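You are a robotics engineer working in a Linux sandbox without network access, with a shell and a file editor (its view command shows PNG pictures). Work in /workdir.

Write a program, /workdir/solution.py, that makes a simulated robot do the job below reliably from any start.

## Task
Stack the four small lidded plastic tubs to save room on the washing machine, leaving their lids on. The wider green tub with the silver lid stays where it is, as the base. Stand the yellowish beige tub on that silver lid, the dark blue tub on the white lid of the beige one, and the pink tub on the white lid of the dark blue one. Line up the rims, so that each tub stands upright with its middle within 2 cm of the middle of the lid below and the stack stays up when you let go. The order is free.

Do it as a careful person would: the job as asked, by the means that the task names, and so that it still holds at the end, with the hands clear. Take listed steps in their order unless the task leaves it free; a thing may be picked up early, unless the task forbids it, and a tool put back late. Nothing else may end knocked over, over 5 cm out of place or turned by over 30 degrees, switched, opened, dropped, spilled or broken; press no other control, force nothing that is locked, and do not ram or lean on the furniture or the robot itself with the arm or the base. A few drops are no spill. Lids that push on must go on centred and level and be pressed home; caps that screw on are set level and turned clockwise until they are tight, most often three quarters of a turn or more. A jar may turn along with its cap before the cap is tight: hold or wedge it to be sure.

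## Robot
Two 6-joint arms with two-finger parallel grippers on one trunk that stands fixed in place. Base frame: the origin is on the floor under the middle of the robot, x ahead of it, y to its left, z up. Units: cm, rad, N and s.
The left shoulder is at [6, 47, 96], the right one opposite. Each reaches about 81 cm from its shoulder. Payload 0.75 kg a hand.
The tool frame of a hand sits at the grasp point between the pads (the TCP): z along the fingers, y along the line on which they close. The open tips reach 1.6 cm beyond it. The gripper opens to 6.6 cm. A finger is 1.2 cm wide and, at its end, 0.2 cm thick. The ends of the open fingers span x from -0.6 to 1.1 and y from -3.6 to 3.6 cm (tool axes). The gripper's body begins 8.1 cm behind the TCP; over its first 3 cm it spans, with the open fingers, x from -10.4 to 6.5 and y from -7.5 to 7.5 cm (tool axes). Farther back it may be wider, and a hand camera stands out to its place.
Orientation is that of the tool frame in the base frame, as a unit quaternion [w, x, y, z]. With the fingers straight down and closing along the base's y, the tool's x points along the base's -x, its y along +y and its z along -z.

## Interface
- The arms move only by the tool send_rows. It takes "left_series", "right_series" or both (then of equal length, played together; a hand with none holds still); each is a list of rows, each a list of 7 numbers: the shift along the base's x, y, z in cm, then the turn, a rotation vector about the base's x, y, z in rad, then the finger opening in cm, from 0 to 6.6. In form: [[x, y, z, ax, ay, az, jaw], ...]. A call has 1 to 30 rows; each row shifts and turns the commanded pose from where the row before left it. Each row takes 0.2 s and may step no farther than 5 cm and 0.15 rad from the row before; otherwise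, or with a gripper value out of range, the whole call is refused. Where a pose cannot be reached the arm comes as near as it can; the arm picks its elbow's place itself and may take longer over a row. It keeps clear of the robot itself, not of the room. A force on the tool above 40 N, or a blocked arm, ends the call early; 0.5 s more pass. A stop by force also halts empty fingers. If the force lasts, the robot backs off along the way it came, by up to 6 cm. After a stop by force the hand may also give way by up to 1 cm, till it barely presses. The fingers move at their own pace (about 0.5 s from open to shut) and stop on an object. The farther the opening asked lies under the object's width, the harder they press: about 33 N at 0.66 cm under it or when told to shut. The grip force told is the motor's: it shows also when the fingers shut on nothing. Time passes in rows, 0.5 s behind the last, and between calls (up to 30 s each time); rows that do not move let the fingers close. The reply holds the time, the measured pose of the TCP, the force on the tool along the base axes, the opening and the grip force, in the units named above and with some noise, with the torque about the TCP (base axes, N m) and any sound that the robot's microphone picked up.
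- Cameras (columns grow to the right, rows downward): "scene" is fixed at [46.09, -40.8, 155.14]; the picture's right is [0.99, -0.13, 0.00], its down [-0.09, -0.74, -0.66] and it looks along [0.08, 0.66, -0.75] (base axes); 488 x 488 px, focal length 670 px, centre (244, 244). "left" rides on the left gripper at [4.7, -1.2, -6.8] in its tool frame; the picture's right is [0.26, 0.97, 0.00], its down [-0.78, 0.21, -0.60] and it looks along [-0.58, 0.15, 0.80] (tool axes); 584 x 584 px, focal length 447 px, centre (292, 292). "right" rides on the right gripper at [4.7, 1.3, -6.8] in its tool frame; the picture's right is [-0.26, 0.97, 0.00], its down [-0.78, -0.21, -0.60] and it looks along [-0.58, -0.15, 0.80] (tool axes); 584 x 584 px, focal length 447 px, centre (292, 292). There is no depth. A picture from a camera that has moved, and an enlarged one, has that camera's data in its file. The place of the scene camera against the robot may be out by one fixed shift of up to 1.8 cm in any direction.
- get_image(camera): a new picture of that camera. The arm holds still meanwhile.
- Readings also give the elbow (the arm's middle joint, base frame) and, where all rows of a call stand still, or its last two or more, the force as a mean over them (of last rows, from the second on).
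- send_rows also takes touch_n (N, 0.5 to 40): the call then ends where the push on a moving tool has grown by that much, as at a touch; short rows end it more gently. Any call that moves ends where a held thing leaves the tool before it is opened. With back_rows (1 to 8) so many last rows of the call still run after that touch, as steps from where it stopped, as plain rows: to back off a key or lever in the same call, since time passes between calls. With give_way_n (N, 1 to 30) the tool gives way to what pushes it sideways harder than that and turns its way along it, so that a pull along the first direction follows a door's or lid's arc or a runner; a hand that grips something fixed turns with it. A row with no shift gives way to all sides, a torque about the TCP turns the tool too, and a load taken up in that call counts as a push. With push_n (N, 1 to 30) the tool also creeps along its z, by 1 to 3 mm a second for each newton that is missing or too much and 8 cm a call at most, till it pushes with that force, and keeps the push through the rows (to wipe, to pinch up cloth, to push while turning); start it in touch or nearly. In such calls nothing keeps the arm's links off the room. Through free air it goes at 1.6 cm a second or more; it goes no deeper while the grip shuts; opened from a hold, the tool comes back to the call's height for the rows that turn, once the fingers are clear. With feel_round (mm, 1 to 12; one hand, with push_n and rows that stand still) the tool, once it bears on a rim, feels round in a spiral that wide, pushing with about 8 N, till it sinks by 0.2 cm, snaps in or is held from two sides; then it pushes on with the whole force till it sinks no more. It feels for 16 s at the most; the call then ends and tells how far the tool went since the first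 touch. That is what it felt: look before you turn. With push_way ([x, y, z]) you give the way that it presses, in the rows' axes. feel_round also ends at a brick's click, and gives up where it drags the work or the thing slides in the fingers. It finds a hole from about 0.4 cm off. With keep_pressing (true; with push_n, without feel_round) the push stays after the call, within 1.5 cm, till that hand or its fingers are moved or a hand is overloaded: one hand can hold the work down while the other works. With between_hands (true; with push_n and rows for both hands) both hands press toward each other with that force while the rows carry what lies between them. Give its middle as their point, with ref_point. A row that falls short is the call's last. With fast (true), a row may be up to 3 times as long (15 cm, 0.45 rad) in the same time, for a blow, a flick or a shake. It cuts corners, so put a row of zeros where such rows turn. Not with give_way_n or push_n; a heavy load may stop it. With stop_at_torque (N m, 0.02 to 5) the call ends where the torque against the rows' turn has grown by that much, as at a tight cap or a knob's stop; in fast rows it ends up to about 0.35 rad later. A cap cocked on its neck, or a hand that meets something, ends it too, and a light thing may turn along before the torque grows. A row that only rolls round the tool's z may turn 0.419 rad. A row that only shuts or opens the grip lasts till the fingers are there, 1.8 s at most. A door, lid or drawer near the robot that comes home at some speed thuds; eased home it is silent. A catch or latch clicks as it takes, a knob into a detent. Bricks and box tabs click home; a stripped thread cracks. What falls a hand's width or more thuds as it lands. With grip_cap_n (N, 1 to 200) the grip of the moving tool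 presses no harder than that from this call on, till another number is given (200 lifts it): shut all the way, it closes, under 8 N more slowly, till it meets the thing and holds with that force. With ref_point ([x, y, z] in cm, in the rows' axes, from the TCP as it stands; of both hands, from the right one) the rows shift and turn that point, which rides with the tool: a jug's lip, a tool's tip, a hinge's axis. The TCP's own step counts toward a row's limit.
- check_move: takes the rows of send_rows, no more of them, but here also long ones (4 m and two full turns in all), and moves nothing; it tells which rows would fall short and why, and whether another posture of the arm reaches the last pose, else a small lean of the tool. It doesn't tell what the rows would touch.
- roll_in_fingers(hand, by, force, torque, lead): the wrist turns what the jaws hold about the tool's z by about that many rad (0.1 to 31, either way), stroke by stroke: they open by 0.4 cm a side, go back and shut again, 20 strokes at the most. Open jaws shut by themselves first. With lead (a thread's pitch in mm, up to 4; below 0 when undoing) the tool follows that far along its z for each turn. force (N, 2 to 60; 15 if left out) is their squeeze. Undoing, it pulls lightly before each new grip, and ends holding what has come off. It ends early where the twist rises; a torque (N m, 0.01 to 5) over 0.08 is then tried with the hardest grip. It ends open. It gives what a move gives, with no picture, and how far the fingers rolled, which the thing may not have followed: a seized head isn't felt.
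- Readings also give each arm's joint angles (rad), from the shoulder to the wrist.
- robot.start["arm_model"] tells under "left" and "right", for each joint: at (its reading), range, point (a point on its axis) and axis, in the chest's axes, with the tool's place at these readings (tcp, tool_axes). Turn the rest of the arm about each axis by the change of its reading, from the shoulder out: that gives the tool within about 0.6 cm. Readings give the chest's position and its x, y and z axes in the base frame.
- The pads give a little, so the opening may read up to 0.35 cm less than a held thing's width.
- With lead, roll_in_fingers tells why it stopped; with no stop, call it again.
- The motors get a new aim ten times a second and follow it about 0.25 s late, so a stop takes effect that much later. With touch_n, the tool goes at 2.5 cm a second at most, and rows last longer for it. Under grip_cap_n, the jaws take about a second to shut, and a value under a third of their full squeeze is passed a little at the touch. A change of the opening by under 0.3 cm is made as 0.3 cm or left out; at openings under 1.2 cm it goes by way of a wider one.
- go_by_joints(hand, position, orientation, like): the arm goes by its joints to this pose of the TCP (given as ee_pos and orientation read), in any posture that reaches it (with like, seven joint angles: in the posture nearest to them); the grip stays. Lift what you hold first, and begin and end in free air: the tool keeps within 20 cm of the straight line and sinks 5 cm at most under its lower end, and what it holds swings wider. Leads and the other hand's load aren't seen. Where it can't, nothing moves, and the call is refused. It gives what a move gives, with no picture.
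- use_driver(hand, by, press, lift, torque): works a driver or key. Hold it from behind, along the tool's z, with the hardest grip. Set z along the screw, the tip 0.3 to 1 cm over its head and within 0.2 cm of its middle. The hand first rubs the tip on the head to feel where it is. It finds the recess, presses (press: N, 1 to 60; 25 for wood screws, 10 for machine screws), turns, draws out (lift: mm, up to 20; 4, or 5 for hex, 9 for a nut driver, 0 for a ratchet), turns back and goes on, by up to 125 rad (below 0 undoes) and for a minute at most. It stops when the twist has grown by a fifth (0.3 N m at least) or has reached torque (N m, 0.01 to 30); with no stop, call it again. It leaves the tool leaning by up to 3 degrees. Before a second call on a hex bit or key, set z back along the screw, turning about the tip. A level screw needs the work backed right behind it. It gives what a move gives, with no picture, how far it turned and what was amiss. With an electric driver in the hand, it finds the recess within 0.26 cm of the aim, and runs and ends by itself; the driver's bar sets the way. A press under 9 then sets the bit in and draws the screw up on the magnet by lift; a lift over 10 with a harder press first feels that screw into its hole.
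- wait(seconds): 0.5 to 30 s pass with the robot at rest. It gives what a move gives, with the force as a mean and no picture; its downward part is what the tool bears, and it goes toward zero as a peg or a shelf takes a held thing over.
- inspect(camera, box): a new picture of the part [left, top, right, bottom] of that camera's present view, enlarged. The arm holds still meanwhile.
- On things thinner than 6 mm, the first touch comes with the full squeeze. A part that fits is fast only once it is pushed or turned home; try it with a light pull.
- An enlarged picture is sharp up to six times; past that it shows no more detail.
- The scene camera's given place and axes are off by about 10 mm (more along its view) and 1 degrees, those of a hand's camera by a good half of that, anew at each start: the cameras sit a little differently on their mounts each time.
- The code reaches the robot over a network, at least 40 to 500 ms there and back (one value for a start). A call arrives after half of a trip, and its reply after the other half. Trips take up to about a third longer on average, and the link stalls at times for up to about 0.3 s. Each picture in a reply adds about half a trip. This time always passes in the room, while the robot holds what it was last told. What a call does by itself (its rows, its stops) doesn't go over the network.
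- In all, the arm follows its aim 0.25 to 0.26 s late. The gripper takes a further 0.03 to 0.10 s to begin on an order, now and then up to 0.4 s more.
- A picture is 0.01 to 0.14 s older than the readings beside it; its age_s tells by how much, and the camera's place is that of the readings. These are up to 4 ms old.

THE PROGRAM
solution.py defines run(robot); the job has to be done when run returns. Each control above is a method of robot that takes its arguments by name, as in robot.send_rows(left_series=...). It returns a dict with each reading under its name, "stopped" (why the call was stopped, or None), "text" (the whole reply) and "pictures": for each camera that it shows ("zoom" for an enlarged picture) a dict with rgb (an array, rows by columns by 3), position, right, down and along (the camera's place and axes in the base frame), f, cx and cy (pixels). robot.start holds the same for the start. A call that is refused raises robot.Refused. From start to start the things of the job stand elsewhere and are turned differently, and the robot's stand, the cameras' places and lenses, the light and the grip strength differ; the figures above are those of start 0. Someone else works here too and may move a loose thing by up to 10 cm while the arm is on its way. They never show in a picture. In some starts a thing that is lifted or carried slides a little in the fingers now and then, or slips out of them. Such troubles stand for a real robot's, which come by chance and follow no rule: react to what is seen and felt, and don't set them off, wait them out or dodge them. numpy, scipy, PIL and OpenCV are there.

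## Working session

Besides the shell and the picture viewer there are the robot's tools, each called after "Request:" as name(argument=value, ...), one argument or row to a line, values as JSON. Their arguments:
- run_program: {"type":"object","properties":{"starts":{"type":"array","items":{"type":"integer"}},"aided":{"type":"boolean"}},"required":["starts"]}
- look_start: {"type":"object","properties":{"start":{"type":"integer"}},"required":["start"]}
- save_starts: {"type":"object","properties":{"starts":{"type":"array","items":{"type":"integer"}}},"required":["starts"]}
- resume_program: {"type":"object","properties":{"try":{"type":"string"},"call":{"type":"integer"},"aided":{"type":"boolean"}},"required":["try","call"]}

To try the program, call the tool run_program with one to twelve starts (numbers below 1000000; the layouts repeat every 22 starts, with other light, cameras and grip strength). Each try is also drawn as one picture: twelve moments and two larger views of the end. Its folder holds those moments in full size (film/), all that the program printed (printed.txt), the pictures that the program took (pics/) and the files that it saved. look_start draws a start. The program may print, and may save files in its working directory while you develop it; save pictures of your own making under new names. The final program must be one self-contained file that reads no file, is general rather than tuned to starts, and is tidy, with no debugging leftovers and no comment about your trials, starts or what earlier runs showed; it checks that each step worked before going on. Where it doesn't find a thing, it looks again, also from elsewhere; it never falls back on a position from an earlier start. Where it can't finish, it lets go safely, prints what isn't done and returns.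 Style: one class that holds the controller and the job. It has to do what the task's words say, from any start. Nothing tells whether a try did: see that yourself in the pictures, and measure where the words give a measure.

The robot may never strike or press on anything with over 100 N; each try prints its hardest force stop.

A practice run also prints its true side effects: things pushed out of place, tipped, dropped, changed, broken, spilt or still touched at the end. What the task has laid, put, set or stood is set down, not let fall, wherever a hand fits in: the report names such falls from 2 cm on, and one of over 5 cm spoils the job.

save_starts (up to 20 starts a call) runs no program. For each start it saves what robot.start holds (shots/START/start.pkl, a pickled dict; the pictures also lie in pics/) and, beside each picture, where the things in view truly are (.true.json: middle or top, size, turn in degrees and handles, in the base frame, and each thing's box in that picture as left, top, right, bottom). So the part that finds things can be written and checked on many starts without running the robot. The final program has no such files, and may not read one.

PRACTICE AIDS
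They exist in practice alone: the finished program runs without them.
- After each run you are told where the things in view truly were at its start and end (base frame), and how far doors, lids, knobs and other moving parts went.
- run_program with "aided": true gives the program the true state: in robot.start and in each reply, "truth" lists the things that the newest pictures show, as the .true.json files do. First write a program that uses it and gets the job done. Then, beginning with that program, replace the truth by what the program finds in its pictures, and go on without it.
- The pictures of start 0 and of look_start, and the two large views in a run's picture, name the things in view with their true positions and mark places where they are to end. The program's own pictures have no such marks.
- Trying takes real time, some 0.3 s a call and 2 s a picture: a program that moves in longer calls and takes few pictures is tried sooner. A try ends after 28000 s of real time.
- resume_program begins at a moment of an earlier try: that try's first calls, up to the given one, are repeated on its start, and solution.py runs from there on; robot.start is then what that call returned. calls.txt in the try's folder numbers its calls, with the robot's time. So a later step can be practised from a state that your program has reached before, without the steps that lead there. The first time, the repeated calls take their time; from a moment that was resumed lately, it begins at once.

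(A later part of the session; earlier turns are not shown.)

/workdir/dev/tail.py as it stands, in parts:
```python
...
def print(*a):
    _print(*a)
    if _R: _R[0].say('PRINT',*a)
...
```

Request:
run_program(
  starts=[6612,6613,6614,6615,6616,6617,6618,6619,6620,6621],
)

```text
start 6612: the program ran to its end; ended at 229 s after 162 calls; force stops 0; side effects: none; picture: runs/028_start6612/film.png
truly, at the start (base frame, cm): body butter jar middle [55.0, -14.6, 87.5], turned 90.0 degrees; clay mask lid middle [57.0, -1.6, 89.8], turned 90.0 degrees; night cream jar middle [55.0, 11.4, 87.0], turned 90.0 degrees; body butter lid middle [55.0, -14.6, 90.8], turned 90.0 degrees; sugar scrub jar middle [45.0, -6.6, 87.0], turned 90.0 degrees; night cream lid middle [55.0, 11.4, 89.8], turned 90.0 degrees; sugar scrub lid middle [45.0, -6.6, 89.8], turned 90.0 degrees; dosing cup middle [44.6, -27.6, 88.5], turned 90.0 degrees; washing machine power button middle [37.0, -20.0, 76.0], slid to -0.0 (shut 0.0, open 0.2); washing machine program dial middle [36.2, -4.5, 77.6], turned to -0.0 degrees (shut 0.0, open 315.0); washing machine start button middle [37.0, -30.5, 76.0], slid to -0.0 (shut 0.0, open 0.2); clay mask jar middle [57.0, -1.6, 87.0], turned 90.0 degrees; washing machine soap drawer middle [45.3, 13.6, 77.0], slid to 0.0 (shut 0.0, open 20.0); jug of liquid wash middle [64.6, -27.6, 91.5], turned -90.0 degrees; tumble dryer start button middle [35.0, 32.5, 76.0], slid to -0.0 (shut 0.0, open 0.2)
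truly, at the end (base frame, cm): body butter jar middle [57.0, -1.7, 93.0], turned 97.0 degrees; clay mask lid middle [57.0, -1.6, 89.8], turned 90.0 degrees; night cream jar middle [56.9, -1.7, 99.0], turned 83.0 degrees; body butter lid middle [57.0, -1.7, 96.3], turned 97.0 degrees; sugar scrub jar middle [56.7, -1.6, 104.4], turned 84.0 degrees; night cream lid middle [56.9, -1.7, 101.7], turned 83.0 degrees; dosing cup middle [44.6, -27.6, 88.5], turned 90.0 degrees; sugar scrub lid middle [56.7, -1.6, 107.2], turned 84.0 degrees; washing machine soap drawer middle [45.3, 13.6, 77.0], slid to 0.0 (shut 0.0, open 20.0); jug of liquid wash middle [64.6, -27.6, 91.5], turned -90.0 degrees; washing machine program dial middle [36.2, -4.5, 77.6], turned to -0.0 degrees (shut 0.0, open 315.0); clay mask jar middle [57.0, -1.6, 87.0], turned 90.0 degrees
truly, parts that move: washing machine power button slides from 0 (shut) to 2 (open) mm: -0 at the start, -0 to -0 on the way, -0 at the end; washing machine program dial turns from 0 (shut) to 315 (open) degrees: -0 at the start, -0 to -0 on the way, -0 at the end; washing machine start button slides from 0 (shut) to 2 (open) mm: -0 at the start, -0 to -0 on the way, -0 at the end; washing machine soap drawer slides from 0 (shut) to 200 (open) mm: 0 at the start, 0 to 0 on the way, 0 at the end; tumble dryer start button slides from 0 (shut) to 2 (open) mm: -0 at the start, -0 to -0 on the way, -0 at the end; tumble dryer power button slides from 0 (shut) to 2 (open) mm: -0 at the start, -0 to -0 on the way, -0 at the end; limescale remover spray trigger turns from 0 (shut) to 20 (open) degrees: -0 at the start, -0 to -0 on the way, -0 at the end; washer tap lever turns from 0 (shut) to 90 (open) degrees: -0 at the start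, -0 to -0 on the way, -0 at the end
The tubs are stacked, 0.0, 0.1, 0.4 cm off the middles of the lids below.

start 6613: the program ran to its end; ended at 182 s after 126 calls; force stops 0; side effects: none; picture: runs/028_start6613/film.png
truly, at the start (base frame, cm): body butter jar middle [55.0, -4.5, 87.5], turned 90.0 degrees; clay mask lid middle [57.0, 8.5, 89.8], turned 90.0 degrees; night cream jar middle [55.0, 21.5, 87.0], turned 90.0 degrees; body butter lid middle [55.0, -4.5, 90.8], turned 90.0 degrees; sugar scrub jar middle [45.0, 3.5, 87.0], turned 90.0 degrees; night cream lid middle [55.0, 21.5, 89.8], turned 90.0 degrees; sugar scrub lid middle [45.0, 3.5, 89.8], turned 90.0 degrees; washing machine soap drawer middle [45.3, 23.6, 77.0], slid to 0.0 (shut 0.0, open 20.0); clay mask jar middle [57.0, 8.5, 87.0], turned 90.0 degrees; washing machine program dial middle [36.2, 5.5, 77.6], turned to -0.0 degrees (shut 0.0, open 315.0); tumble dryer start button middle [35.0, 42.5, 76.0], slid to -0.0 (shut 0.0, open 0.2); tumble dryer power button middle [34.9, 53.0, 76.0], slid to -0.0 (shut 0.0, open 0.2)
truly, at the end (base frame, cm): body butter jar middle [56.9, 8.4, 93.0], turned 95.0 degrees; clay mask lid middle [57.0, 8.6, 89.8], turned 90.0 degrees; night cream jar middle [56.7, 8.2, 99.0], turned 82.0 degrees; body butter lid middle [56.9, 8.4, 96.3], turned 95.0 degrees; sugar scrub jar middle [56.8, 7.9, 104.4], turned 100.0 degrees; night cream lid middle [56.7, 8.2, 101.7], turned 82.0 degrees; dosing cup middle [44.6, -17.5, 88.5], turned 90.0 degrees; sugar scrub lid middle [56.8, 7.9, 107.2], turned 100.0 degrees; washing machine power button middle [37.0, -10.0, 76.0], slid to -0.0 (shut 0.0, open 0.2); jug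 of liquid wash middle [64.6, -17.5, 91.5], turned -90.0 degrees; washing machine soap drawer middle [45.3, 23.6, 77.0], slid to 0.0 (shut 0.0, open 20.0); clay mask jar middle [57.0, 8.6, 87.0], turned 90.0 degrees; washing machine program dial middle [36.2, 5.5, 77.6], turned to -0.0 degrees (shut 0.0, open 315.0)
truly, parts that move: washing machine soap drawer slides from 0 (shut) to 200 (open) mm: 0 at the start, 0 to 0 on the way, 0 at the end; washing machine program dial turns from 0 (shut) to 315 (open) degrees: -0 at the start, -0 to -0 on the way, -0 at the end; tumble dryer start button slides from 0 (shut) to 2 (open) mm: -0 at the start, -0 to -0 on the way, -0 at the end; tumble dryer power button slides from 0 (shut) to 2 (open) mm: -0 at the start, -0 to -0 on the way, -0 at the end; tumble dryer program dial turns from 0 (shut) to 315 (open) degrees: -0 at the start, -0 to -0 on the way, -0 at the end; tap spout turns from 0 (shut) to 60 (open) degrees: 0 at the start, 0 to 0 on the way, 0 at the end; washing machine power button slides from 0 (shut) to 2 (open) mm: -0 at the start, -0 to -0 on the way, -0 at the end; washing machine start button slides from 0 (shut) to 2 (open) mm: -0 at the start, -0 to -0 on the way, -0 at the end
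The tubs are stacked, 0.2, 0.3, 0.4 cm off the middles of the lids below.

start 6614: the program ran to its end; ended at 188 s after 116 calls; force stops 0; side effects: none; picture: runs/028_start6614/film.png
truly, at the start (base frame, cm): body butter jar middle [50.1, -10.0, 87.5], turned 90.0 degrees; clay mask lid middle [52.1, 3.0, 89.8], turned 90.0 degrees; night cream jar middle [50.1, 16.0, 87.0], turned 90.0 degrees; body butter lid middle [50.1, -10.0, 90.8], turned 90.0 degrees; sugar scrub jar middle [40.1, -2.0, 87.0], turned 90.0 degrees; night cream lid middle [50.1, 16.0, 89.8], turned 90.0 degrees; sugar scrub lid middle [40.1, -2.0, 89.8], turned 90.0 degrees; clay mask jar middle [52.1, 3.0, 87.0], turned 90.0 degrees; washing machine soap drawer middle [45.3, 13.6, 77.0], slid to 0.0 (shut 0.0, open 20.0); washing machine program dial middle [36.2, -4.5, 77.6], turned to -0.0 degrees (shut 0.0, open 315.0); tumble dryer start button middle [35.0, 32.5, 76.0], slid to -0.0 (shut 0.0, open 0.2); dosing cup middle [39.7, -23.0, 88.5], turned 90.0 degrees
truly, at the end (base frame, cm): body butter jar middle [52.0, 2.7, 93.0], turned 97.0 degrees; clay mask lid middle [52.1, 3.0, 89.8], turned 90.0 degrees; night cream jar middle [51.8, 2.6, 99.0], turned 81.0 degrees; body butter lid middle [52.0, 2.7, 96.3], turned 97.0 degrees; sugar scrub jar middle [52.0, 2.8, 104.4], turned 101.0 degrees; night cream lid middle [51.8, 2.6, 101.7], turned 81.0 degrees; dosing cup middle [39.7, -23.0, 88.5], turned 90.0 degrees; sugar scrub lid middle [52.0, 2.8, 107.2], turned 101.0 degrees; washing machine power button middle [37.0, -20.0, 76.0], slid to -0.0 (shut 0.0, open 0.2); jug of liquid wash middle [59.7, -23.0, 91.5], turned -90.0 degrees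; washing machine program dial middle [36.2, -4.5, 77.6], turned to -0.0 degrees (shut 0.0, open 315.0); washing machine soap drawer middle [45.3, 13.6, 77.0], slid to 0.0 (shut 0.0, open 20.0); clay mask jar middle [52.1, 3.0, 87.0], turned 90.0 degrees
truly, parts that move: washing machine soap drawer slides from 0 (shut) to 200 (open) mm: 0 at the start, 0 to 0 on the way, 0 at the end; washing machine program dial turns from 0 (shut) to 315 (open) degrees: -0 at the start, -0 to -0 on the way, -0 at the end; tumble dryer start button slides from 0 (shut) to 2 (open) mm: -0 at the start, -0 to -0 on the way, -0 at the end; tumble dryer program dial turns from 0 (shut) to 315 (open) degrees: -0 at the start, -0 to -0 on the way, -0 at the end; tumble dryer power button slides from 0 (shut) to 2 (open) mm: -0 at the start, -0 to -0 on the way, -0 at the end; tap spout turns from 0 (shut) to 60 (open) degrees: 0 at the start, 0 to 0 on the way, 0 at the end; washing machine power button slides from 0 (shut) to 2 (open) mm: -0 at the start, -0 to -0 on the way, -0 at the end; washing machine start button slides from 0 (shut) to 2 (open) mm: -0 at the start, -0 to -0 on the way, -0 at the end
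The tubs are stacked, 0.4, 0.2, 0.4 cm off the middles of the lids below.

start 6615: the program ran to its end; ended at 254 s after 129 calls; force stops 0; side effects: none; picture: runs/028_start6615/film.png
truly, at the start (base frame, cm): body butter jar middle [60.0, -13.7, 87.5], turned 90.0 degrees; clay mask lid middle [62.0, -0.7, 89.8], turned 90.0 degrees; night cream jar middle [60.0, 12.3, 87.0], turned 90.0 degrees; body butter lid middle [60.0, -13.7, 90.8], turned 90.0 degrees; sugar scrub jar middle [50.0, -5.7, 87.0], turned 90.0 degrees; night cream lid middle [60.0, 12.3, 89.8], turned 90.0 degrees; sugar scrub lid middle [50.0, -5.7, 89.8], turned 90.0 degrees; washing machine program dial middle [41.2, 0.5, 77.6], turned to -0.0 degrees (shut 0.0, open 315.0); washing machine soap drawer middle [50.3, 18.6, 77.0], slid to 0.0 (shut 0.0, open 20.0); clay mask jar middle [62.0, -0.7, 87.0], turned 90.0 degrees; tumble dryer start button middle [40.0, 37.5, 76.0], slid to -0.0 (shut 0.0, open 0.2); dosing cup middle [49.6, -26.7, 88.5], turned 90.0 degrees
truly, at the end (base frame, cm): body butter jar middle [61.9, -0.4, 93.0], turned 99.0 degrees; clay mask lid middle [62.0, -0.7, 89.8], turned 90.0 degrees; night cream jar middle [61.9, -0.8, 99.0], turned 83.0 degrees; body butter lid middle [61.9, -0.4, 96.3], turned 99.0 degrees; sugar scrub jar middle [61.9, -1.0, 104.4], turned 86.0 degrees; night cream lid middle [61.9, -0.8, 101.7], turned 83.0 degrees; dosing cup middle [49.6, -26.7, 88.5], turned 90.0 degrees; sugar scrub lid middle [61.9, -1.0, 107.2], turned 86.0 degrees; washing machine soap drawer middle [50.3, 18.6, 77.0], slid to 0.0 (shut 0.0, open 20.0); jug of liquid wash middle [69.6, -26.7, 91.5], turned -90.0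 degrees; washing machine program dial middle [41.2, 0.5, 77.6], turned to -0.0 degrees (shut 0.0, open 315.0); clay mask jar middle [62.0, -0.7, 87.0], turned 90.0 degrees
truly, parts that move: washing machine program dial turns from 0 (shut) to 315 (open) degrees: -0 at the start, -0 to -0 on the way, -0 at the end; washing machine soap drawer slides from 0 (shut) to 200 (open) mm: 0 at the start, 0 to 0 on the way, 0 at the end; tumble dryer start button slides from 0 (shut) to 2 (open) mm: -0 at the start, -0 to -0 on the way, -0 at the end; tumble dryer power button slides from 0 (shut) to 2 (open) mm: -0 at the start, -0 to -0 on the way, -0 at the end; washing machine start button slides from 0 (shut) to 2 (open) mm: -0 at the start, -0 to -0 on the way, -0 at the end; washing machine power button slides from 0 (shut) to 2 (open) mm: -0 at the start, -0 to -0 on the way, -0 at the end; washer tap lever turns from 0 (shut) to 90 (open) degrees: -0 at the start, -0 to -0 on the way, -0 at the end; limescale remover spray trigger turns from 0 (shut) to 20 (open) degrees: -0 at the start, -0 to -0 on the way, -0 at the end
The tubs are stacked, 0.4, 0.4, 0.2 cm off the middles of the lids below.

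start 6616: the program ran to its end; ended at 295 s after 180 calls; force stops 0; side effects: none; picture: runs/028_start6616/film.png
truly, at the start (base frame, cm): body butter jar middle [50.9, -5.0, 87.5], turned 90.0 degrees; clay mask lid middle [52.9, 8.0, 89.8], turned 90.0 degrees; night cream jar middle [50.9, 21.0, 87.0], turned 90.0 degrees; body butter lid middle [50.9, -5.0, 90.8], turned 90.0 degrees; sugar scrub jar middle [40.9, 3.0, 87.0], turned 90.0 degrees; night cream lid middle [50.9, 21.0, 89.8], turned 90.0 degrees; sugar scrub lid middle [40.9, 3.0, 89.8], turned 90.0 degrees; clay mask jar middle [52.9, 8.0, 87.0], turned 90.0 degrees; washing machine soap drawer middle [45.3, 18.6, 77.0], slid to 0.0 (shut 0.0, open 20.0); tumble dryer start button middle [35.0, 37.5, 76.0], slid to -0.0 (shut 0.0, open 0.2); washing machine program dial middle [36.2, 0.5, 77.6], turned to -0.0 degrees (shut 0.0, open 315.0); tap spout middle [76.5, -65.0, 113.0], turned to 0.0 degrees (shut 0.0, open 60.0); dosing cup middle [40.5, -18.0, 88.5], turned 90.0 degrees
truly, at the end (base frame, cm): body butter jar middle [53.1, 8.1, 93.0], turned 93.0 degrees; clay mask lid middle [52.9, 8.0, 89.8], turned 90.0 degrees; night cream jar middle [53.0, 8.0, 99.0], turned 78.0 degrees; body butter lid middle [53.1, 8.1, 96.3], turned 93.0 degrees; sugar scrub jar middle [53.1, 7.8, 104.4], turned 97.0 degrees; night cream lid middle [53.0, 8.0, 101.7], turned 78.0 degrees; dosing cup middle [40.5, -18.0, 88.5], turned 90.0 degrees; sugar scrub lid middle [53.1, 7.8, 107.2], turned 97.0 degrees; jug of liquid wash middle [60.5, -18.0, 91.5], turned -90.0 degrees; washing machine program dial middle [36.2, 0.5, 77.6], turned to -0.0 degrees (shut 0.0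, open 315.0); washing machine soap drawer middle [45.3, 18.6, 77.0], slid to 0.0 (shut 0.0, open 20.0); clay mask jar middle [52.9, 8.0, 87.0], turned 90.0 degrees
truly, parts that move: washing machine soap drawer slides from 0 (shut) to 200 (open) mm: 0 at the start, 0 to 0 on the way, 0 at the end; tumble dryer start button slides from 0 (shut) to 2 (open) mm: -0 at the start, -0 to -0 on the way, -0 at the end; washing machine program dial turns from 0 (shut) to 315 (open) degrees: -0 at the start, -0 to -0 on the way, -0 at the end; tap spout turns from 0 (shut) to 60 (open) degrees: 0 at the start, 0 to 0 on the way, 0 at the end; tumble dryer power button slides from 0 (shut) to 2 (open) mm: -0 at the start, -0 to -0 on the way, -0 at the end; washing machine start button slides from 0 (shut) to 2 (open) mm: -0 at the start, -0 to -0 on the way, -0 at the end; washing machine power button slides from 0 (shut) to 2 (open) mm: -0 at the start, -0 to -0 on the way, -0 at the end; limescale remover spray trigger turns from 0 (shut) to 20 (open) degrees: -0 at the start, -0 to -0 on the way, -0 at the end
Setback: the left arm's move is cut short: stopped in row 8 (left hand): the held thing left the tool; the commanded pose is now the measured one.
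The tubs are stacked, 0.1, 0.1, 0.3 cm off the middles of the lids below.

start 6617: the program ran to its end; ended at 305 s after 214 calls; force stops 0; side effects: none; picture: runs/028_start6617/film.png
truly, at the start (base frame, cm): body butter jar middle [55.0, -4.1, 87.5], turned 90.0 degrees; clay mask lid middle [57.0, 8.9, 89.8], turned 90.0 degrees; night cream jar middle [55.0, 21.9, 87.0], turned 90.0 degrees; body butter lid middle [55.0, -4.1, 90.8], turned 90.0 degrees; sugar scrub jar middle [45.0, 3.9, 87.0], turned 90.0 degrees; night cream lid middle [55.0, 21.9, 89.8], turned 90.0 degrees; sugar scrub lid middle [45.0, 3.9, 89.8], turned 90.0 degrees; washing machine soap drawer middle [45.3, 13.6, 77.0], slid to 0.0 (shut 0.0, open 20.0); clay mask jar middle [57.0, 8.9, 87.0], turned 90.0 degrees; washing machine program dial middle [36.2, -4.5, 77.6], turned to -0.0 degrees (shut 0.0, open 315.0); tumble dryer start button middle [35.0, 32.5, 76.0], slid to -0.0 (shut 0.0, open 0.2); dosing cup middle [44.6, -17.1, 88.5], turned 90.0 degrees
truly, at the end (base frame, cm): body butter jar middle [56.8, 9.1, 93.0], turned 100.0 degrees; clay mask lid middle [57.1, 8.9, 89.8], turned 89.0 degrees; night cream jar middle [56.7, 9.1, 99.0], turned 84.0 degrees; body butter lid middle [56.8, 9.1, 96.3], turned 100.0 degrees; sugar scrub jar middle [56.5, 8.9, 104.4], turned 101.0 degrees; night cream lid middle [56.7, 9.1, 101.7], turned 84.0 degrees; dosing cup middle [44.6, -17.1, 88.5], turned 90.0 degrees; sugar scrub lid middle [56.4, 8.9, 107.2], turned 101.0 degrees; washing machine program dial middle [36.2, -4.5, 77.6], turned to -0.0 degrees (shut 0.0, open 315.0); jug of liquid wash middle [64.6, -17.1, 91.5], turned -90.0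 degrees; washing machine soap drawer middle [45.3, 13.6, 77.0], slid to 0.0 (shut 0.0, open 20.0); clay mask jar middle [57.1, 8.9, 87.0], turned 89.0 degrees
truly, parts that move: washing machine soap drawer slides from 0 (shut) to 200 (open) mm: 0 at the start, 0 to 0 on the way, 0 at the end; washing machine program dial turns from 0 (shut) to 315 (open) degrees: -0 at the start, -0 to -0 on the way, -0 at the end; tumble dryer start button slides from 0 (shut) to 2 (open) mm: -0 at the start, -0 to -0 on the way, -0 at the end; tumble dryer power button slides from 0 (shut) to 2 (open) mm: -0 at the start, -0 to -0 on the way, -0 at the end; tumble dryer program dial turns from 0 (shut) to 315 (open) degrees: -0 at the start, -0 to -0 on the way, -0 at the end; washing machine power button slides from 0 (shut) to 2 (open) mm: -0 at the start, -0 to -0 on the way, -0 at the end; washing machine start button slides from 0 (shut) to 2 (open) mm: -0 at the start, -0 to -0 on the way, -0 at the end; limescale remover spray trigger turns from 0 (shut) to 20 (open) degrees: -0 at the start, -0 to -0 on the way, -0 at the end
Setback: the left arm's move is cut short: stopped in row 5 (left hand): the held thing left the tool; the commanded pose is now the measured one.
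The tubs are stacked, 0.4, 0.1, 0.3 cm off the middles of the lids below.

start 6618: the program ran to its end; ended at 452 s after 270 calls; force stops 0; side effects: none; picture: runs/028_start6618/film.png
truly, at the start (base frame, cm): body butter jar middle [62.9, -10.0, 87.5], turned 90.0 degrees; clay mask lid middle [64.9, 3.0, 89.8], turned 90.0 degrees; night cream jar middle [62.9, 16.0, 87.0], turned 90.0 degrees; body butter lid middle [62.9, -10.0, 90.8], turned 90.0 degrees; sugar scrub jar middle [52.9, -2.0, 87.0], turned 90.0 degrees; night cream lid middle [62.9, 16.0, 89.8], turned 90.0 degrees; sugar scrub lid middle [52.9, -2.0, 89.8], turned 90.0 degrees; washing machine soap drawer middle [45.3, 13.6, 77.0], slid to 0.0 (shut 0.0, open 20.0); washing machine program dial middle [36.2, -4.5, 77.6], turned to -0.0 degrees (shut 0.0, open 315.0); tumble dryer start button middle [35.0, 32.5, 76.0], slid to -0.0 (shut 0.0, open 0.2); clay mask jar middle [64.9, 3.0, 87.0], turned 90.0 degrees; tap spout middle [76.5, -70.0, 113.0], turned to 0.0 degrees (shut 0.0, open 60.0)
truly, at the end (base frame, cm): body butter jar middle [64.5, 3.4, 93.0], turned 113.0 degrees; clay mask lid middle [64.9, 3.0, 89.8], turned 90.0 degrees; night cream jar middle [64.3, 3.2, 99.0], turned 85.0 degrees; body butter lid middle [64.5, 3.4, 96.3], turned 113.0 degrees; sugar scrub jar middle [64.5, 3.2, 104.4], turned 95.0 degrees; night cream lid middle [64.3, 3.2, 101.7], turned 85.0 degrees; dosing cup middle [52.5, -23.0, 88.5], turned 90.0 degrees; sugar scrub lid middle [64.5, 3.2, 107.2], turned 95.0 degrees; clay mask jar middle [64.9, 3.0, 87.0], turned 90.0 degrees; jug of liquid wash middle [72.5, -23.0, 91.5], turned -90.0 degrees; glass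 cleaner spray trigger middle [80.6, 20.7, 107.5], turned to -0.0 degrees (shut 0.0, open 20.0); glass cleaner spray middle [80.6, 17.0, 98.5], turned -90.0 degrees; limescale remover spray trigger middle [80.6, 4.7, 107.5], turned to -0.0 degrees (shut 0.0, open 20.0)
truly, parts that move: washing machine soap drawer slides from 0 (shut) to 200 (open) mm: 0 at the start, 0 to 0 on the way, 0 at the end; washing machine program dial turns from 0 (shut) to 315 (open) degrees: -0 at the start, -0 to -0 on the way, -0 at the end; tumble dryer start button slides from 0 (shut) to 2 (open) mm: -0 at the start, -0 to -0 on the way, -0 at the end; tap spout turns from 0 (shut) to 60 (open) degrees: 0 at the start, 0 to 0 on the way, 0 at the end; tumble dryer power button slides from 0 (shut) to 2 (open) mm: -0 at the start, -0 to -0 on the way, -0 at the end; glass cleaner spray trigger turns from 0 (shut) to 20 (open) degrees: -0 at the start, -0 to -0 on the way, -0 at the end; limescale remover spray trigger turns from 0 (shut) to 20 (open) degrees: -0 at the start, -0 to -0 on the way, -0 at the end; washing machine power button slides from 0 (shut) to 2 (open) mm: -0 at the start, -0 to -0 on the way, -0 at the end
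Setback: the fingers do not get round the blue tub.
The tubs are stacked, 0.6, 0.3, 0.2 cm off the middles of the lids below.

start 6619: the program ran to its end; ended at 374 s after 196 calls; force stops 0; side effects: none; picture: runs/028_start6619/film.png
truly, at the start (base frame, cm): body butter jar middle [59.6, -10.0, 87.5], turned 90.0 degrees; clay mask lid middle [61.6, 3.0, 89.8], turned 90.0 degrees; night cream jar middle [59.6, 16.0, 87.0], turned 90.0 degrees; body butter lid middle [59.6, -10.0, 90.8], turned 90.0 degrees; sugar scrub jar middle [49.6, -2.0, 87.0], turned 90.0 degrees; night cream lid middle [59.6, 16.0, 89.8], turned 90.0 degrees; sugar scrub lid middle [49.6, -2.0, 89.8], turned 90.0 degrees; washing machine program dial middle [36.2, -4.5, 77.6], turned to -0.0 degrees (shut 0.0, open 315.0); washing machine soap drawer middle [45.3, 13.6, 77.0], slid to 0.0 (shut 0.0, open 20.0); tumble dryer start button middle [35.0, 32.5, 76.0], slid to -0.0 (shut 0.0, open 0.2); clay mask jar middle [61.6, 3.0, 87.0], turned 90.0 degrees
truly, at the end (base frame, cm): body butter jar middle [61.4, 3.4, 93.0], turned 111.0 degrees; clay mask lid middle [61.6, 3.0, 89.8], turned 90.0 degrees; night cream jar middle [61.4, 3.2, 99.0], turned 81.0 degrees; body butter lid middle [61.4, 3.4, 96.3], turned 111.0 degrees; sugar scrub jar middle [61.0, 3.4, 104.4], turned 100.0 degrees; night cream lid middle [61.4, 3.2, 101.7], turned 81.0 degrees; dosing cup middle [49.2, -23.0, 88.5], turned 90.0 degrees; sugar scrub lid middle [61.0, 3.4, 107.2], turned 100.0 degrees; washing machine soap drawer middle [45.3, 13.6, 77.0], slid to 0.0 (shut 0.0, open 20.0); washing machine program dial middle [36.2, -4.5, 77.6], turned to -0.0 degrees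 (shut 0.0, open 315.0); jug of liquid wash middle [69.2, -23.0, 91.5], turned -90.0 degrees; clay mask jar middle [61.6, 3.0, 87.0], turned 90.0 degrees; glass cleaner spray trigger middle [80.6, 20.7, 107.5], turned to -0.0 degrees (shut 0.0, open 20.0)
truly, parts that move: washing machine program dial turns from 0 (shut) to 315 (open) degrees: -0 at the start, -0 to -0 on the way, -0 at the end; washing machine soap drawer slides from 0 (shut) to 200 (open) mm: 0 at the start, 0 to 0 on the way, 0 at the end; tumble dryer start button slides from 0 (shut) to 2 (open) mm: -0 at the start, -0 to -0 on the way, -0 at the end; tumble dryer power button slides from 0 (shut) to 2 (open) mm: -0 at the start, -0 to -0 on the way, -0 at the end; tumble dryer program dial turns from 0 (shut) to 315 (open) degrees: -0 at the start, -0 to -0 on the way, -0 at the end; glass cleaner spray trigger turns from 0 (shut) to 20 (open) degrees: -0 at the start, -0 to -0 on the way, -0 at the end; washing machine power button slides from 0 (shut) to 2 (open) mm: -0 at the start, -0 to -0 on the way, -0 at the end; washing machine start button slides from 0 (shut) to 2 (open) mm: -0 at the start, -0 to -0 on the way, -0 at the end
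The tubs are stacked, 0.5, 0.2, 0.3 cm off the middles of the lids below.

start 6620: the program ran to its end; ended at 375 s after 246 calls; force stops 0; side effects: none; picture: runs/028_start6620/film.png
truly, at the start (base frame, cm): body butter jar middle [62.5, -10.0, 87.5], turned 90.0 degrees; clay mask lid middle [64.5, 3.0, 89.8], turned 90.0 degrees; night cream jar middle [62.5, 16.0, 87.0], turned 90.0 degrees; body butter lid middle [62.5, -10.0, 90.8], turned 90.0 degrees; sugar scrub jar middle [52.5, -2.0, 87.0], turned 90.0 degrees; night cream lid middle [62.5, 16.0, 89.8], turned 90.0 degrees; sugar scrub lid middle [52.5, -2.0, 89.8], turned 90.0 degrees; washing machine soap drawer middle [45.3, 13.6, 77.0], slid to 0.0 (shut 0.0, open 20.0); washing machine program dial middle [36.2, -4.5, 77.6], turned to -0.0 degrees (shut 0.0, open 315.0); tumble dryer start button middle [35.0, 32.5, 76.0], slid to -0.0 (shut 0.0, open 0.2); clay mask jar middle [64.5, 3.0, 87.0], turned 90.0 degrees; dosing cup middle [52.1, -23.0, 88.5], turned 90.0 degrees; tap spout middle [76.5, -70.0, 113.0], turned to 0.0 degrees (shut 0.0, open 60.0)
truly, at the end (base frame, cm): body butter jar middle [64.2, 3.0, 93.0], turned 111.0 degrees; clay mask lid middle [64.5, 3.0, 89.8], turned 90.0 degrees; night cream jar middle [64.1, 3.0, 99.0], turned 83.0 degrees; body butter lid middle [64.2, 3.0, 96.3], turned 111.0 degrees; sugar scrub jar middle [64.1, 3.0, 104.4], turned 98.0 degrees; night cream lid middle [64.1, 3.0, 101.7], turned 83.0 degrees; dosing cup middle [52.1, -23.0, 88.5], turned 90.0 degrees; sugar scrub lid middle [64.1, 3.0, 107.2], turned 98.0 degrees; washing machine soap drawer middle [45.3, 13.6, 77.0], slid to 0.0 (shut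 0.0, open 20.0); washing machine program dial middle [36.2, -4.5, 77.6], turned to -0.0 degrees (shut 0.0, open 315.0); jug of liquid wash middle [72.1, -23.0, 91.5], turned -90.0 degrees; clay mask jar middle [64.5, 3.0, 87.0], turned 90.0 degrees; glass cleaner spray trigger middle [80.6, 20.7, 107.5], turned to -0.0 degrees (shut 0.0, open 20.0); glass cleaner spray middle [80.6, 17.0, 98.5], turned -90.0 degrees; limescale remover spray trigger middle [80.6, 4.7, 107.5], turned to -0.0 degrees (shut 0.0, open 20.0)
truly, parts that move: washing machine soap drawer slides from 0 (shut) to 200 (open) mm: 0 at the start, 0 to 0 on the way, 0 at the end; washing machine program dial turns from 0 (shut) to 315 (open) degrees: -0 at the start, -0 to -0 on the way, -0 at the end; tumble dryer start button slides from 0 (shut) to 2 (open) mm: -0 at the start, -0 to -0 on the way, -0 at the end; tap spout turns from 0 (shut) to 60 (open) degrees: 0 at the start, 0 to 0 on the way, 0 at the end; tumble dryer power button slides from 0 (shut) to 2 (open) mm: -0 at the start, -0 to -0 on the way, -0 at the end; limescale remover spray trigger turns from 0 (shut) to 20 (open) degrees: -0 at the start, -0 to -0 on the way, -0 at the end; glass cleaner spray trigger turns from 0 (shut) to 20 (open) degrees: -0 at the start, -0 to -0 on the way, -0 at the end; washing machine power button slides from 0 (shut) to 2 (open) mm: -0 at the start, -0 to -0 on the way, -0 at the end
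The tubs are stacked, 0.4, 0.1, 0.1 cm off the middles of the lids below.

start 6621: the program ran to its end; ended at 385 s after 247 calls; force stops 0; side effects: none; picture: runs/028_start6621/film.png
truly, at the start (base frame, cm): body butter jar middle [62.5, -10.0, 87.5], turned 90.0 degrees; clay mask lid middle [64.5, 3.0, 89.8], turned 90.0 degrees; night cream jar middle [62.5, 16.0, 87.0], turned 90.0 degrees; body butter lid middle [62.5, -10.0, 90.8], turned 90.0 degrees; sugar scrub jar middle [52.5, -2.0, 87.0], turned 90.0 degrees; night cream lid middle [62.5, 16.0, 89.8], turned 90.0 degrees; sugar scrub lid middle [52.5, -2.0, 89.8], turned 90.0 degrees; washing machine soap drawer middle [45.3, 13.6, 77.0], slid to 0.0 (shut 0.0, open 20.0); washing machine program dial middle [36.2, -4.5, 77.6], turned to -0.0 degrees (shut 0.0, open 315.0); tumble dryer start button middle [35.0, 32.5, 76.0], slid to -0.0 (shut 0.0, open 0.2); clay mask jar middle [64.5, 3.0, 87.0], turned 90.0 degrees
truly, at the end (base frame, cm): body butter jar middle [64.0, 3.0, 93.0], turned 111.0 degrees; clay mask lid middle [64.5, 3.0, 89.8], turned 90.0 degrees; night cream jar middle [64.1, 3.0, 99.0], turned 83.0 degrees; body butter lid middle [64.0, 3.0, 96.3], turned 111.0 degrees; sugar scrub jar middle [63.9, 3.1, 104.4], turned 101.0 degrees; night cream lid middle [64.1, 3.0, 101.7], turned 83.0 degrees; dosing cup middle [52.1, -23.0, 88.5], turned 90.0 degrees; sugar scrub lid middle [63.9, 3.1, 107.2], turned 101.0 degrees; washing machine soap drawer middle [45.3, 13.6, 77.0], slid to 0.0 (shut 0.0, open 20.0); washing machine program dial middle [36.2, -4.5, 77.6], turned to -0.0 degrees (shut 0.0, open 315.0); clay mask jar middle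 [64.5, 3.0, 87.0], turned 90.0 degrees; jug of liquid wash middle [72.1, -23.0, 91.5], turned -90.0 degrees; glass cleaner spray trigger middle [80.6, 20.7, 107.5], turned to -0.0 degrees (shut 0.0, open 20.0); glass cleaner spray middle [80.6, 17.0, 98.5], turned -90.0 degrees; limescale remover spray trigger middle [80.6, 4.7, 107.5], turned to -0.0 degrees (shut 0.0, open 20.0)
truly, parts that move: washing machine soap drawer slides from 0 (shut) to 200 (open) mm: 0 at the start, 0 to 0 on the way, 0 at the end; washing machine program dial turns from 0 (shut) to 315 (open) degrees: -0 at the start, -0 to -0 on the way, -0 at the end; tumble dryer start button slides from 0 (shut) to 2 (open) mm: -0 at the start, -0 to -0 on the way, -0 at the end; tumble dryer program dial turns from 0 (shut) to 315 (open) degrees: -0 at the start, -0 to -0 on the way, -0 at the end; glass cleaner spray trigger turns from 0 (shut) to 20 (open) degrees: -0 at the start, -0 to -0 on the way, -0 at the end; tumble dryer power button slides from 0 (shut) to 2 (open) mm: -0 at the start, -0 to -0 on the way, -0 at the end; limescale remover spray trigger turns from 0 (shut) to 20 (open) degrees: -0 at the start, -0 to -0 on the way, -0 at the end; washing machine power button slides from 0 (shut) to 2 (open) mm: -0 at the start, -0 to -0 on the way, -0 at the end
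The tubs are stacked, 0.5, 0.0, 0.4 cm off the middles of the lids below.
```

View /workdir/runs/027_start6609/film.png

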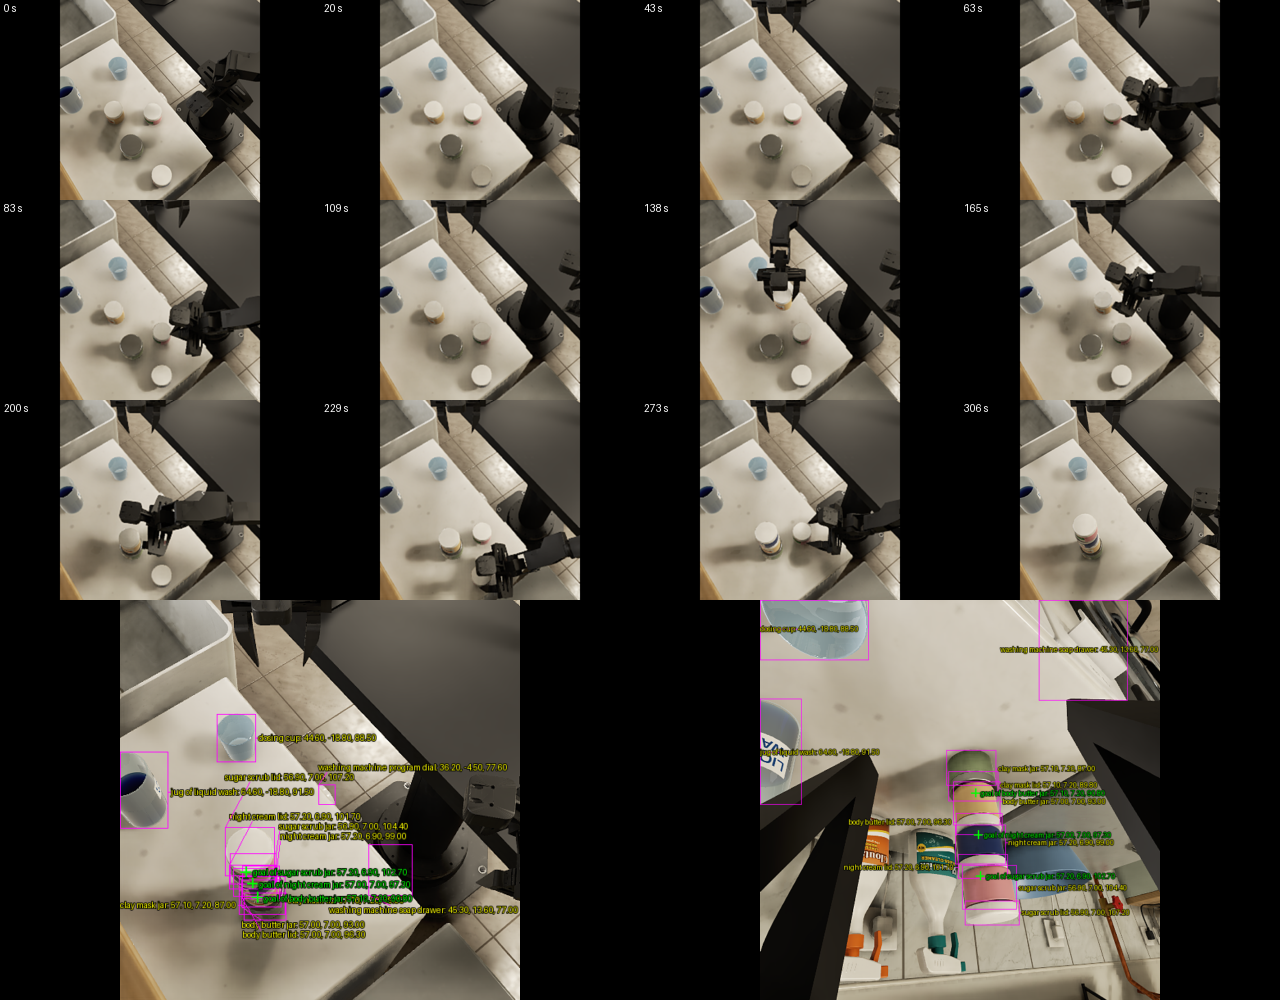

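```bash
cd /workdir; cp dev/main.py dev/main_v5_tested.py; cat runs/028_start6618/calls.txt | cut -c1-110 | awk 'NR<=3'; cat dev/sheet.py; ls runs/028_start6618/pics/*.png | wc -l; cat runs/028_start6618/calls.txt | awk '{print $1,$2,$3,$4,$5,$6}' | tr '\n' ';' | cut -c1-200
```

```text
1 0.8 s go_by_joints
2 5.0 s send_rows
3 7.5 s send_rows
import sys
from PIL import Image, ImageDraw
import numpy as np
def sheet(files,out,cols=3,size=584,gamma=1):
    rows=(len(files)+cols-1)//cols
    im=Image.new('RGB',(size*cols,size*rows))
    for i,f in enumerate(files):
        p=Image.open(f).convert('RGB') if isinstance(f,str) else Image.fromarray(f)
        if gamma!=1: p=Image.fromarray((255*(np.array(p)/255.)**gamma).astype('uint8'))
        p=p.resize((size,size),Image.LANCZOS)
        ImageDraw.Draw(p).text((5,5),f.split('/')[-1] if isinstance(f,str) else str(i),fill=(255,0,0))
        im.paste(p,(size*(i%cols),size*(i//cols)))
    im.save(out)
if __name__=='__main__':
    sheet(sys.argv[4:],sys.argv[1],int(sys.argv[2]),int(sys.argv[3]))
132
1 0.8 s go_by_joints  ;2 5.0 s send_rows  ;3 7.5 s send_rows  ;4 7.8 s get_image  ;5 11.2 s send_rows  ;6 11.4 s get_image  ;7 15.9 s send_rows  ;8 16.1 s get_image  ;9 20.4 s send_rows  ;10 21.4 s go
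```

View /workdir/runs/028_start6618/film.png

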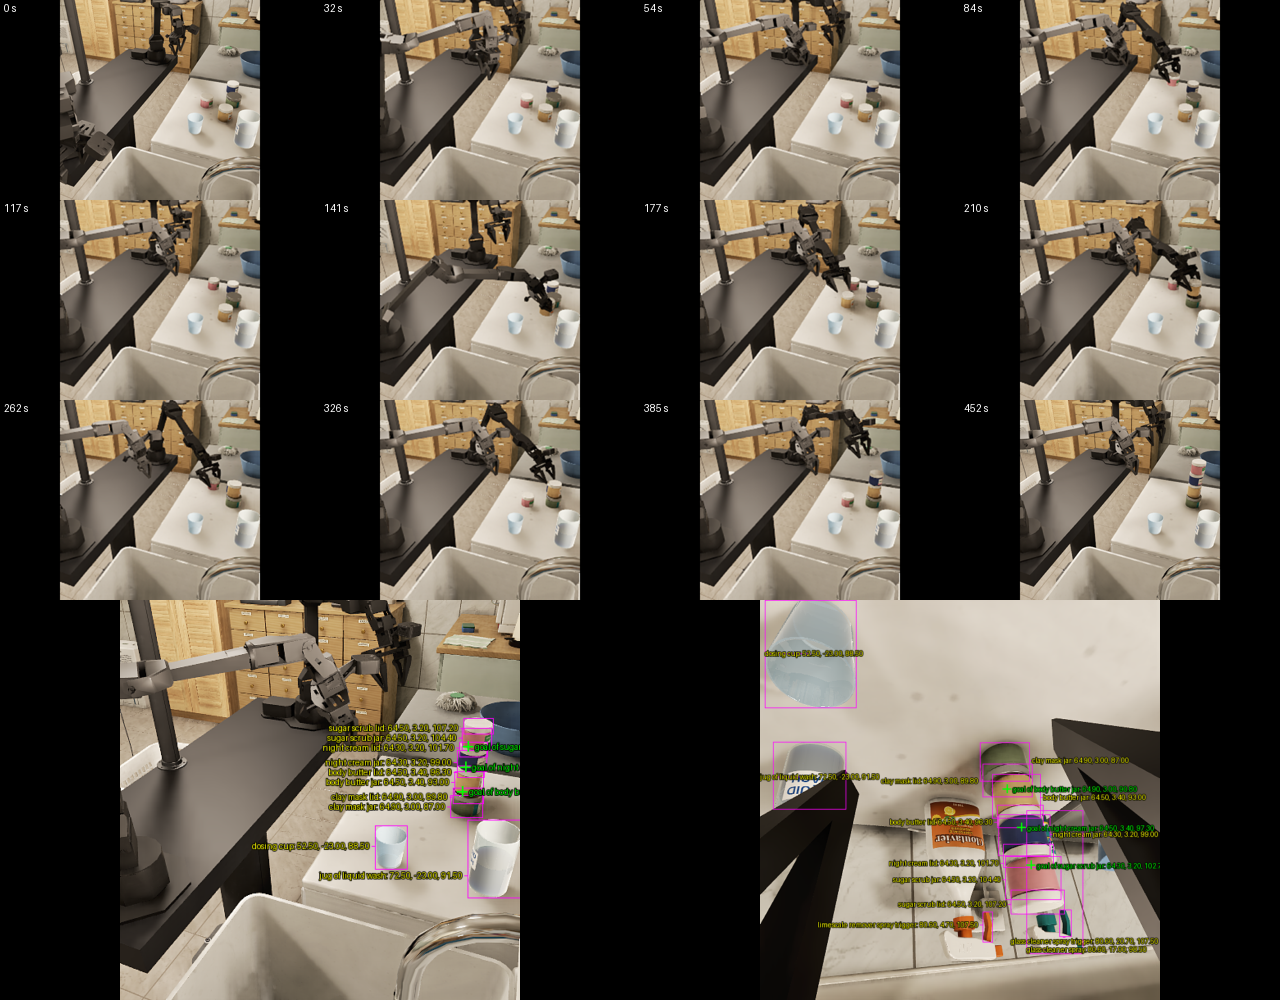

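```bash
cd /workdir; cat runs/028_start6618/pics/005_left.json 2>/dev/null | head -c 400; echo; python - <<'E'
import glob,json,re
for run in ('028_start6618','027_start6607'):
    fs=sorted(glob.glob(f'runs/{run}/pics/*.png'))
    calls=[l.split() for l in open(f'runs/{run}/calls.txt')]
    imgs=[c for c in calls if c[3]=='get_image']
    fs=[f for f in fs if not f.split('/')[-1].startswith('000')]
    print(run,len(fs),len(imgs))
    print(' '.join(f"{f.split('/')[-1][:5]}@{float(c[1]):.0f}" for f,c in zip(fs,imgs)))
E
```

```text
{"position": [30.89, 29.65, 117.82], "right": [0.4639, 0.8859, 0.0013], "down": [0.7115, -0.3735, 0.5952], "along": [0.5277, -0.2753, -0.8035], "f": 446.7, "cx": 292.0, "cy": 292.0, "age_s": 0.051}
028_start6618 129 129
005_l@8 007_l@11 010_l@16 014_l@22 019_r@32 021_r@35 024_r@40 028_r@46 034_l@60 035_r@61 037_l@63 040_l@66 042_l@70 045_l@72 047_l@75 049_l@77 053_l@86 054_r@87 057_l@89 058_r@90 060_l@92 061_r@92 072_l@109 073_r@110 078_l@123 079_r@124 082_r@126 084_r@129 087_r@133 089_r@135 091_r@138 094_r@141 096_l@148 097_r@148 100_l@151 101_r@152 103_l@154 104_r@154 113_l@168 114_r@168 116_l@174 117_r@175 120_l@177 122_l@180 124_l@184 126_l@186 129_l@188 131_l@190 135_l@199 136_r@199 138_l@202 139_r@202 141_l@204 142_r@205 144_l@208 145_r@208 148_l@211 149_r@211 151_l@213 152_r@213 154_l@216 155_r@217 157_l@219 158_r@219 160_l@221 161_r@222 170_l@241 171_r@241 176_l@253 177_r@253 179_l@256 181_l@259 184_l@262 186_l@264 188_l@266 190_l@268 194_l@278 195_r@278 197_l@280 198_r@280 200_l@282 201_r@283 209_l@297 210_r@298 212_l@303 213_r@304 215_l@306 218_l@310 220_l@311 222_l@313 224_l@317 226_l@319 227_r@319 229_l@321 230_r@321 236_l@332 237_r@332 239_l@338 240_r@338 242_l@341 245_l@344 247_l@348 249_l@350 251_l@352 253_l@356 257_l@367 258_r@367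 260_l@369 261_r@370 263_l@372 264_r@372 272_l@391 273_r@391 275_l@397 276_r@398 278_l@401 280_l@404 283_l@407 285_l@409 287_l@412 289_l@416 292_l@426 293_r@426 295_l@429 297_r@429 299_l@431 300_r@432 308_l@451 309_r@452
027_start6607 93 93
004_l@5 007_l@9 009_l@14 013_l@18 019_r@28 021_r@31 024_r@36 028_r@42 034_l@56 035_r@56 037_l@59 040_l@61 042_l@64 044_l@66 047_l@68 049_l@69 052_l@73 053_r@73 055_l@75 056_r@76 058_l@78 059_r@78 062_l@79 063_r@80 074_l@95 075_r@96 079_l@109 080_r@109 082_l@112 085_l@114 087_l@120 090_l@123 092_l@124 094_l@127 097_l@132 101_l@141 102_r@141 104_l@143 105_r@144 107_l@145 108_r@146 114_l@156 115_r@156 118_l@161 119_r@162 121_l@164 123_l@166 125_l@169 128_l@171 130_l@173 131_r@174 132_l@174 133_r@174 135_l@176 136_r@176 138_l@178 139_r@178 142_l@180 143_r@180 149_l@190 150_r@191 152_l@196 153_r@196 155_l@199 158_l@201 160_l@204 162_l@206 164_l@208 166_l@211 169_l@216 170_r@216 172_l@218 173_r@218 175_l@220 176_r@220 184_l@233 185_r@233 187_l@238 188_r@239 191_l@241 193_l@244 195_l@247 197_l@249 199_l@251 202_l@255 205_l@264 206_r@264 208_l@266 209_r@266 211_l@268 212_r@268 218_l@278 219_r@278
```

```bash
cd /workdir/dev; A=../runs/028_start6618/pics; B=../runs/027_start6607/pics; python sheet.py a.png 4 380 $A/222_left.png $A/224_left.png $A/226_left.png $A/229_left.png $A/230_right.png $A/251_left.png $B/128_left.png $B/130_left.png $B/131_right.png $B/132_left.png $B/135_left.png $B/164_left.png
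```

```text
(no output)
```

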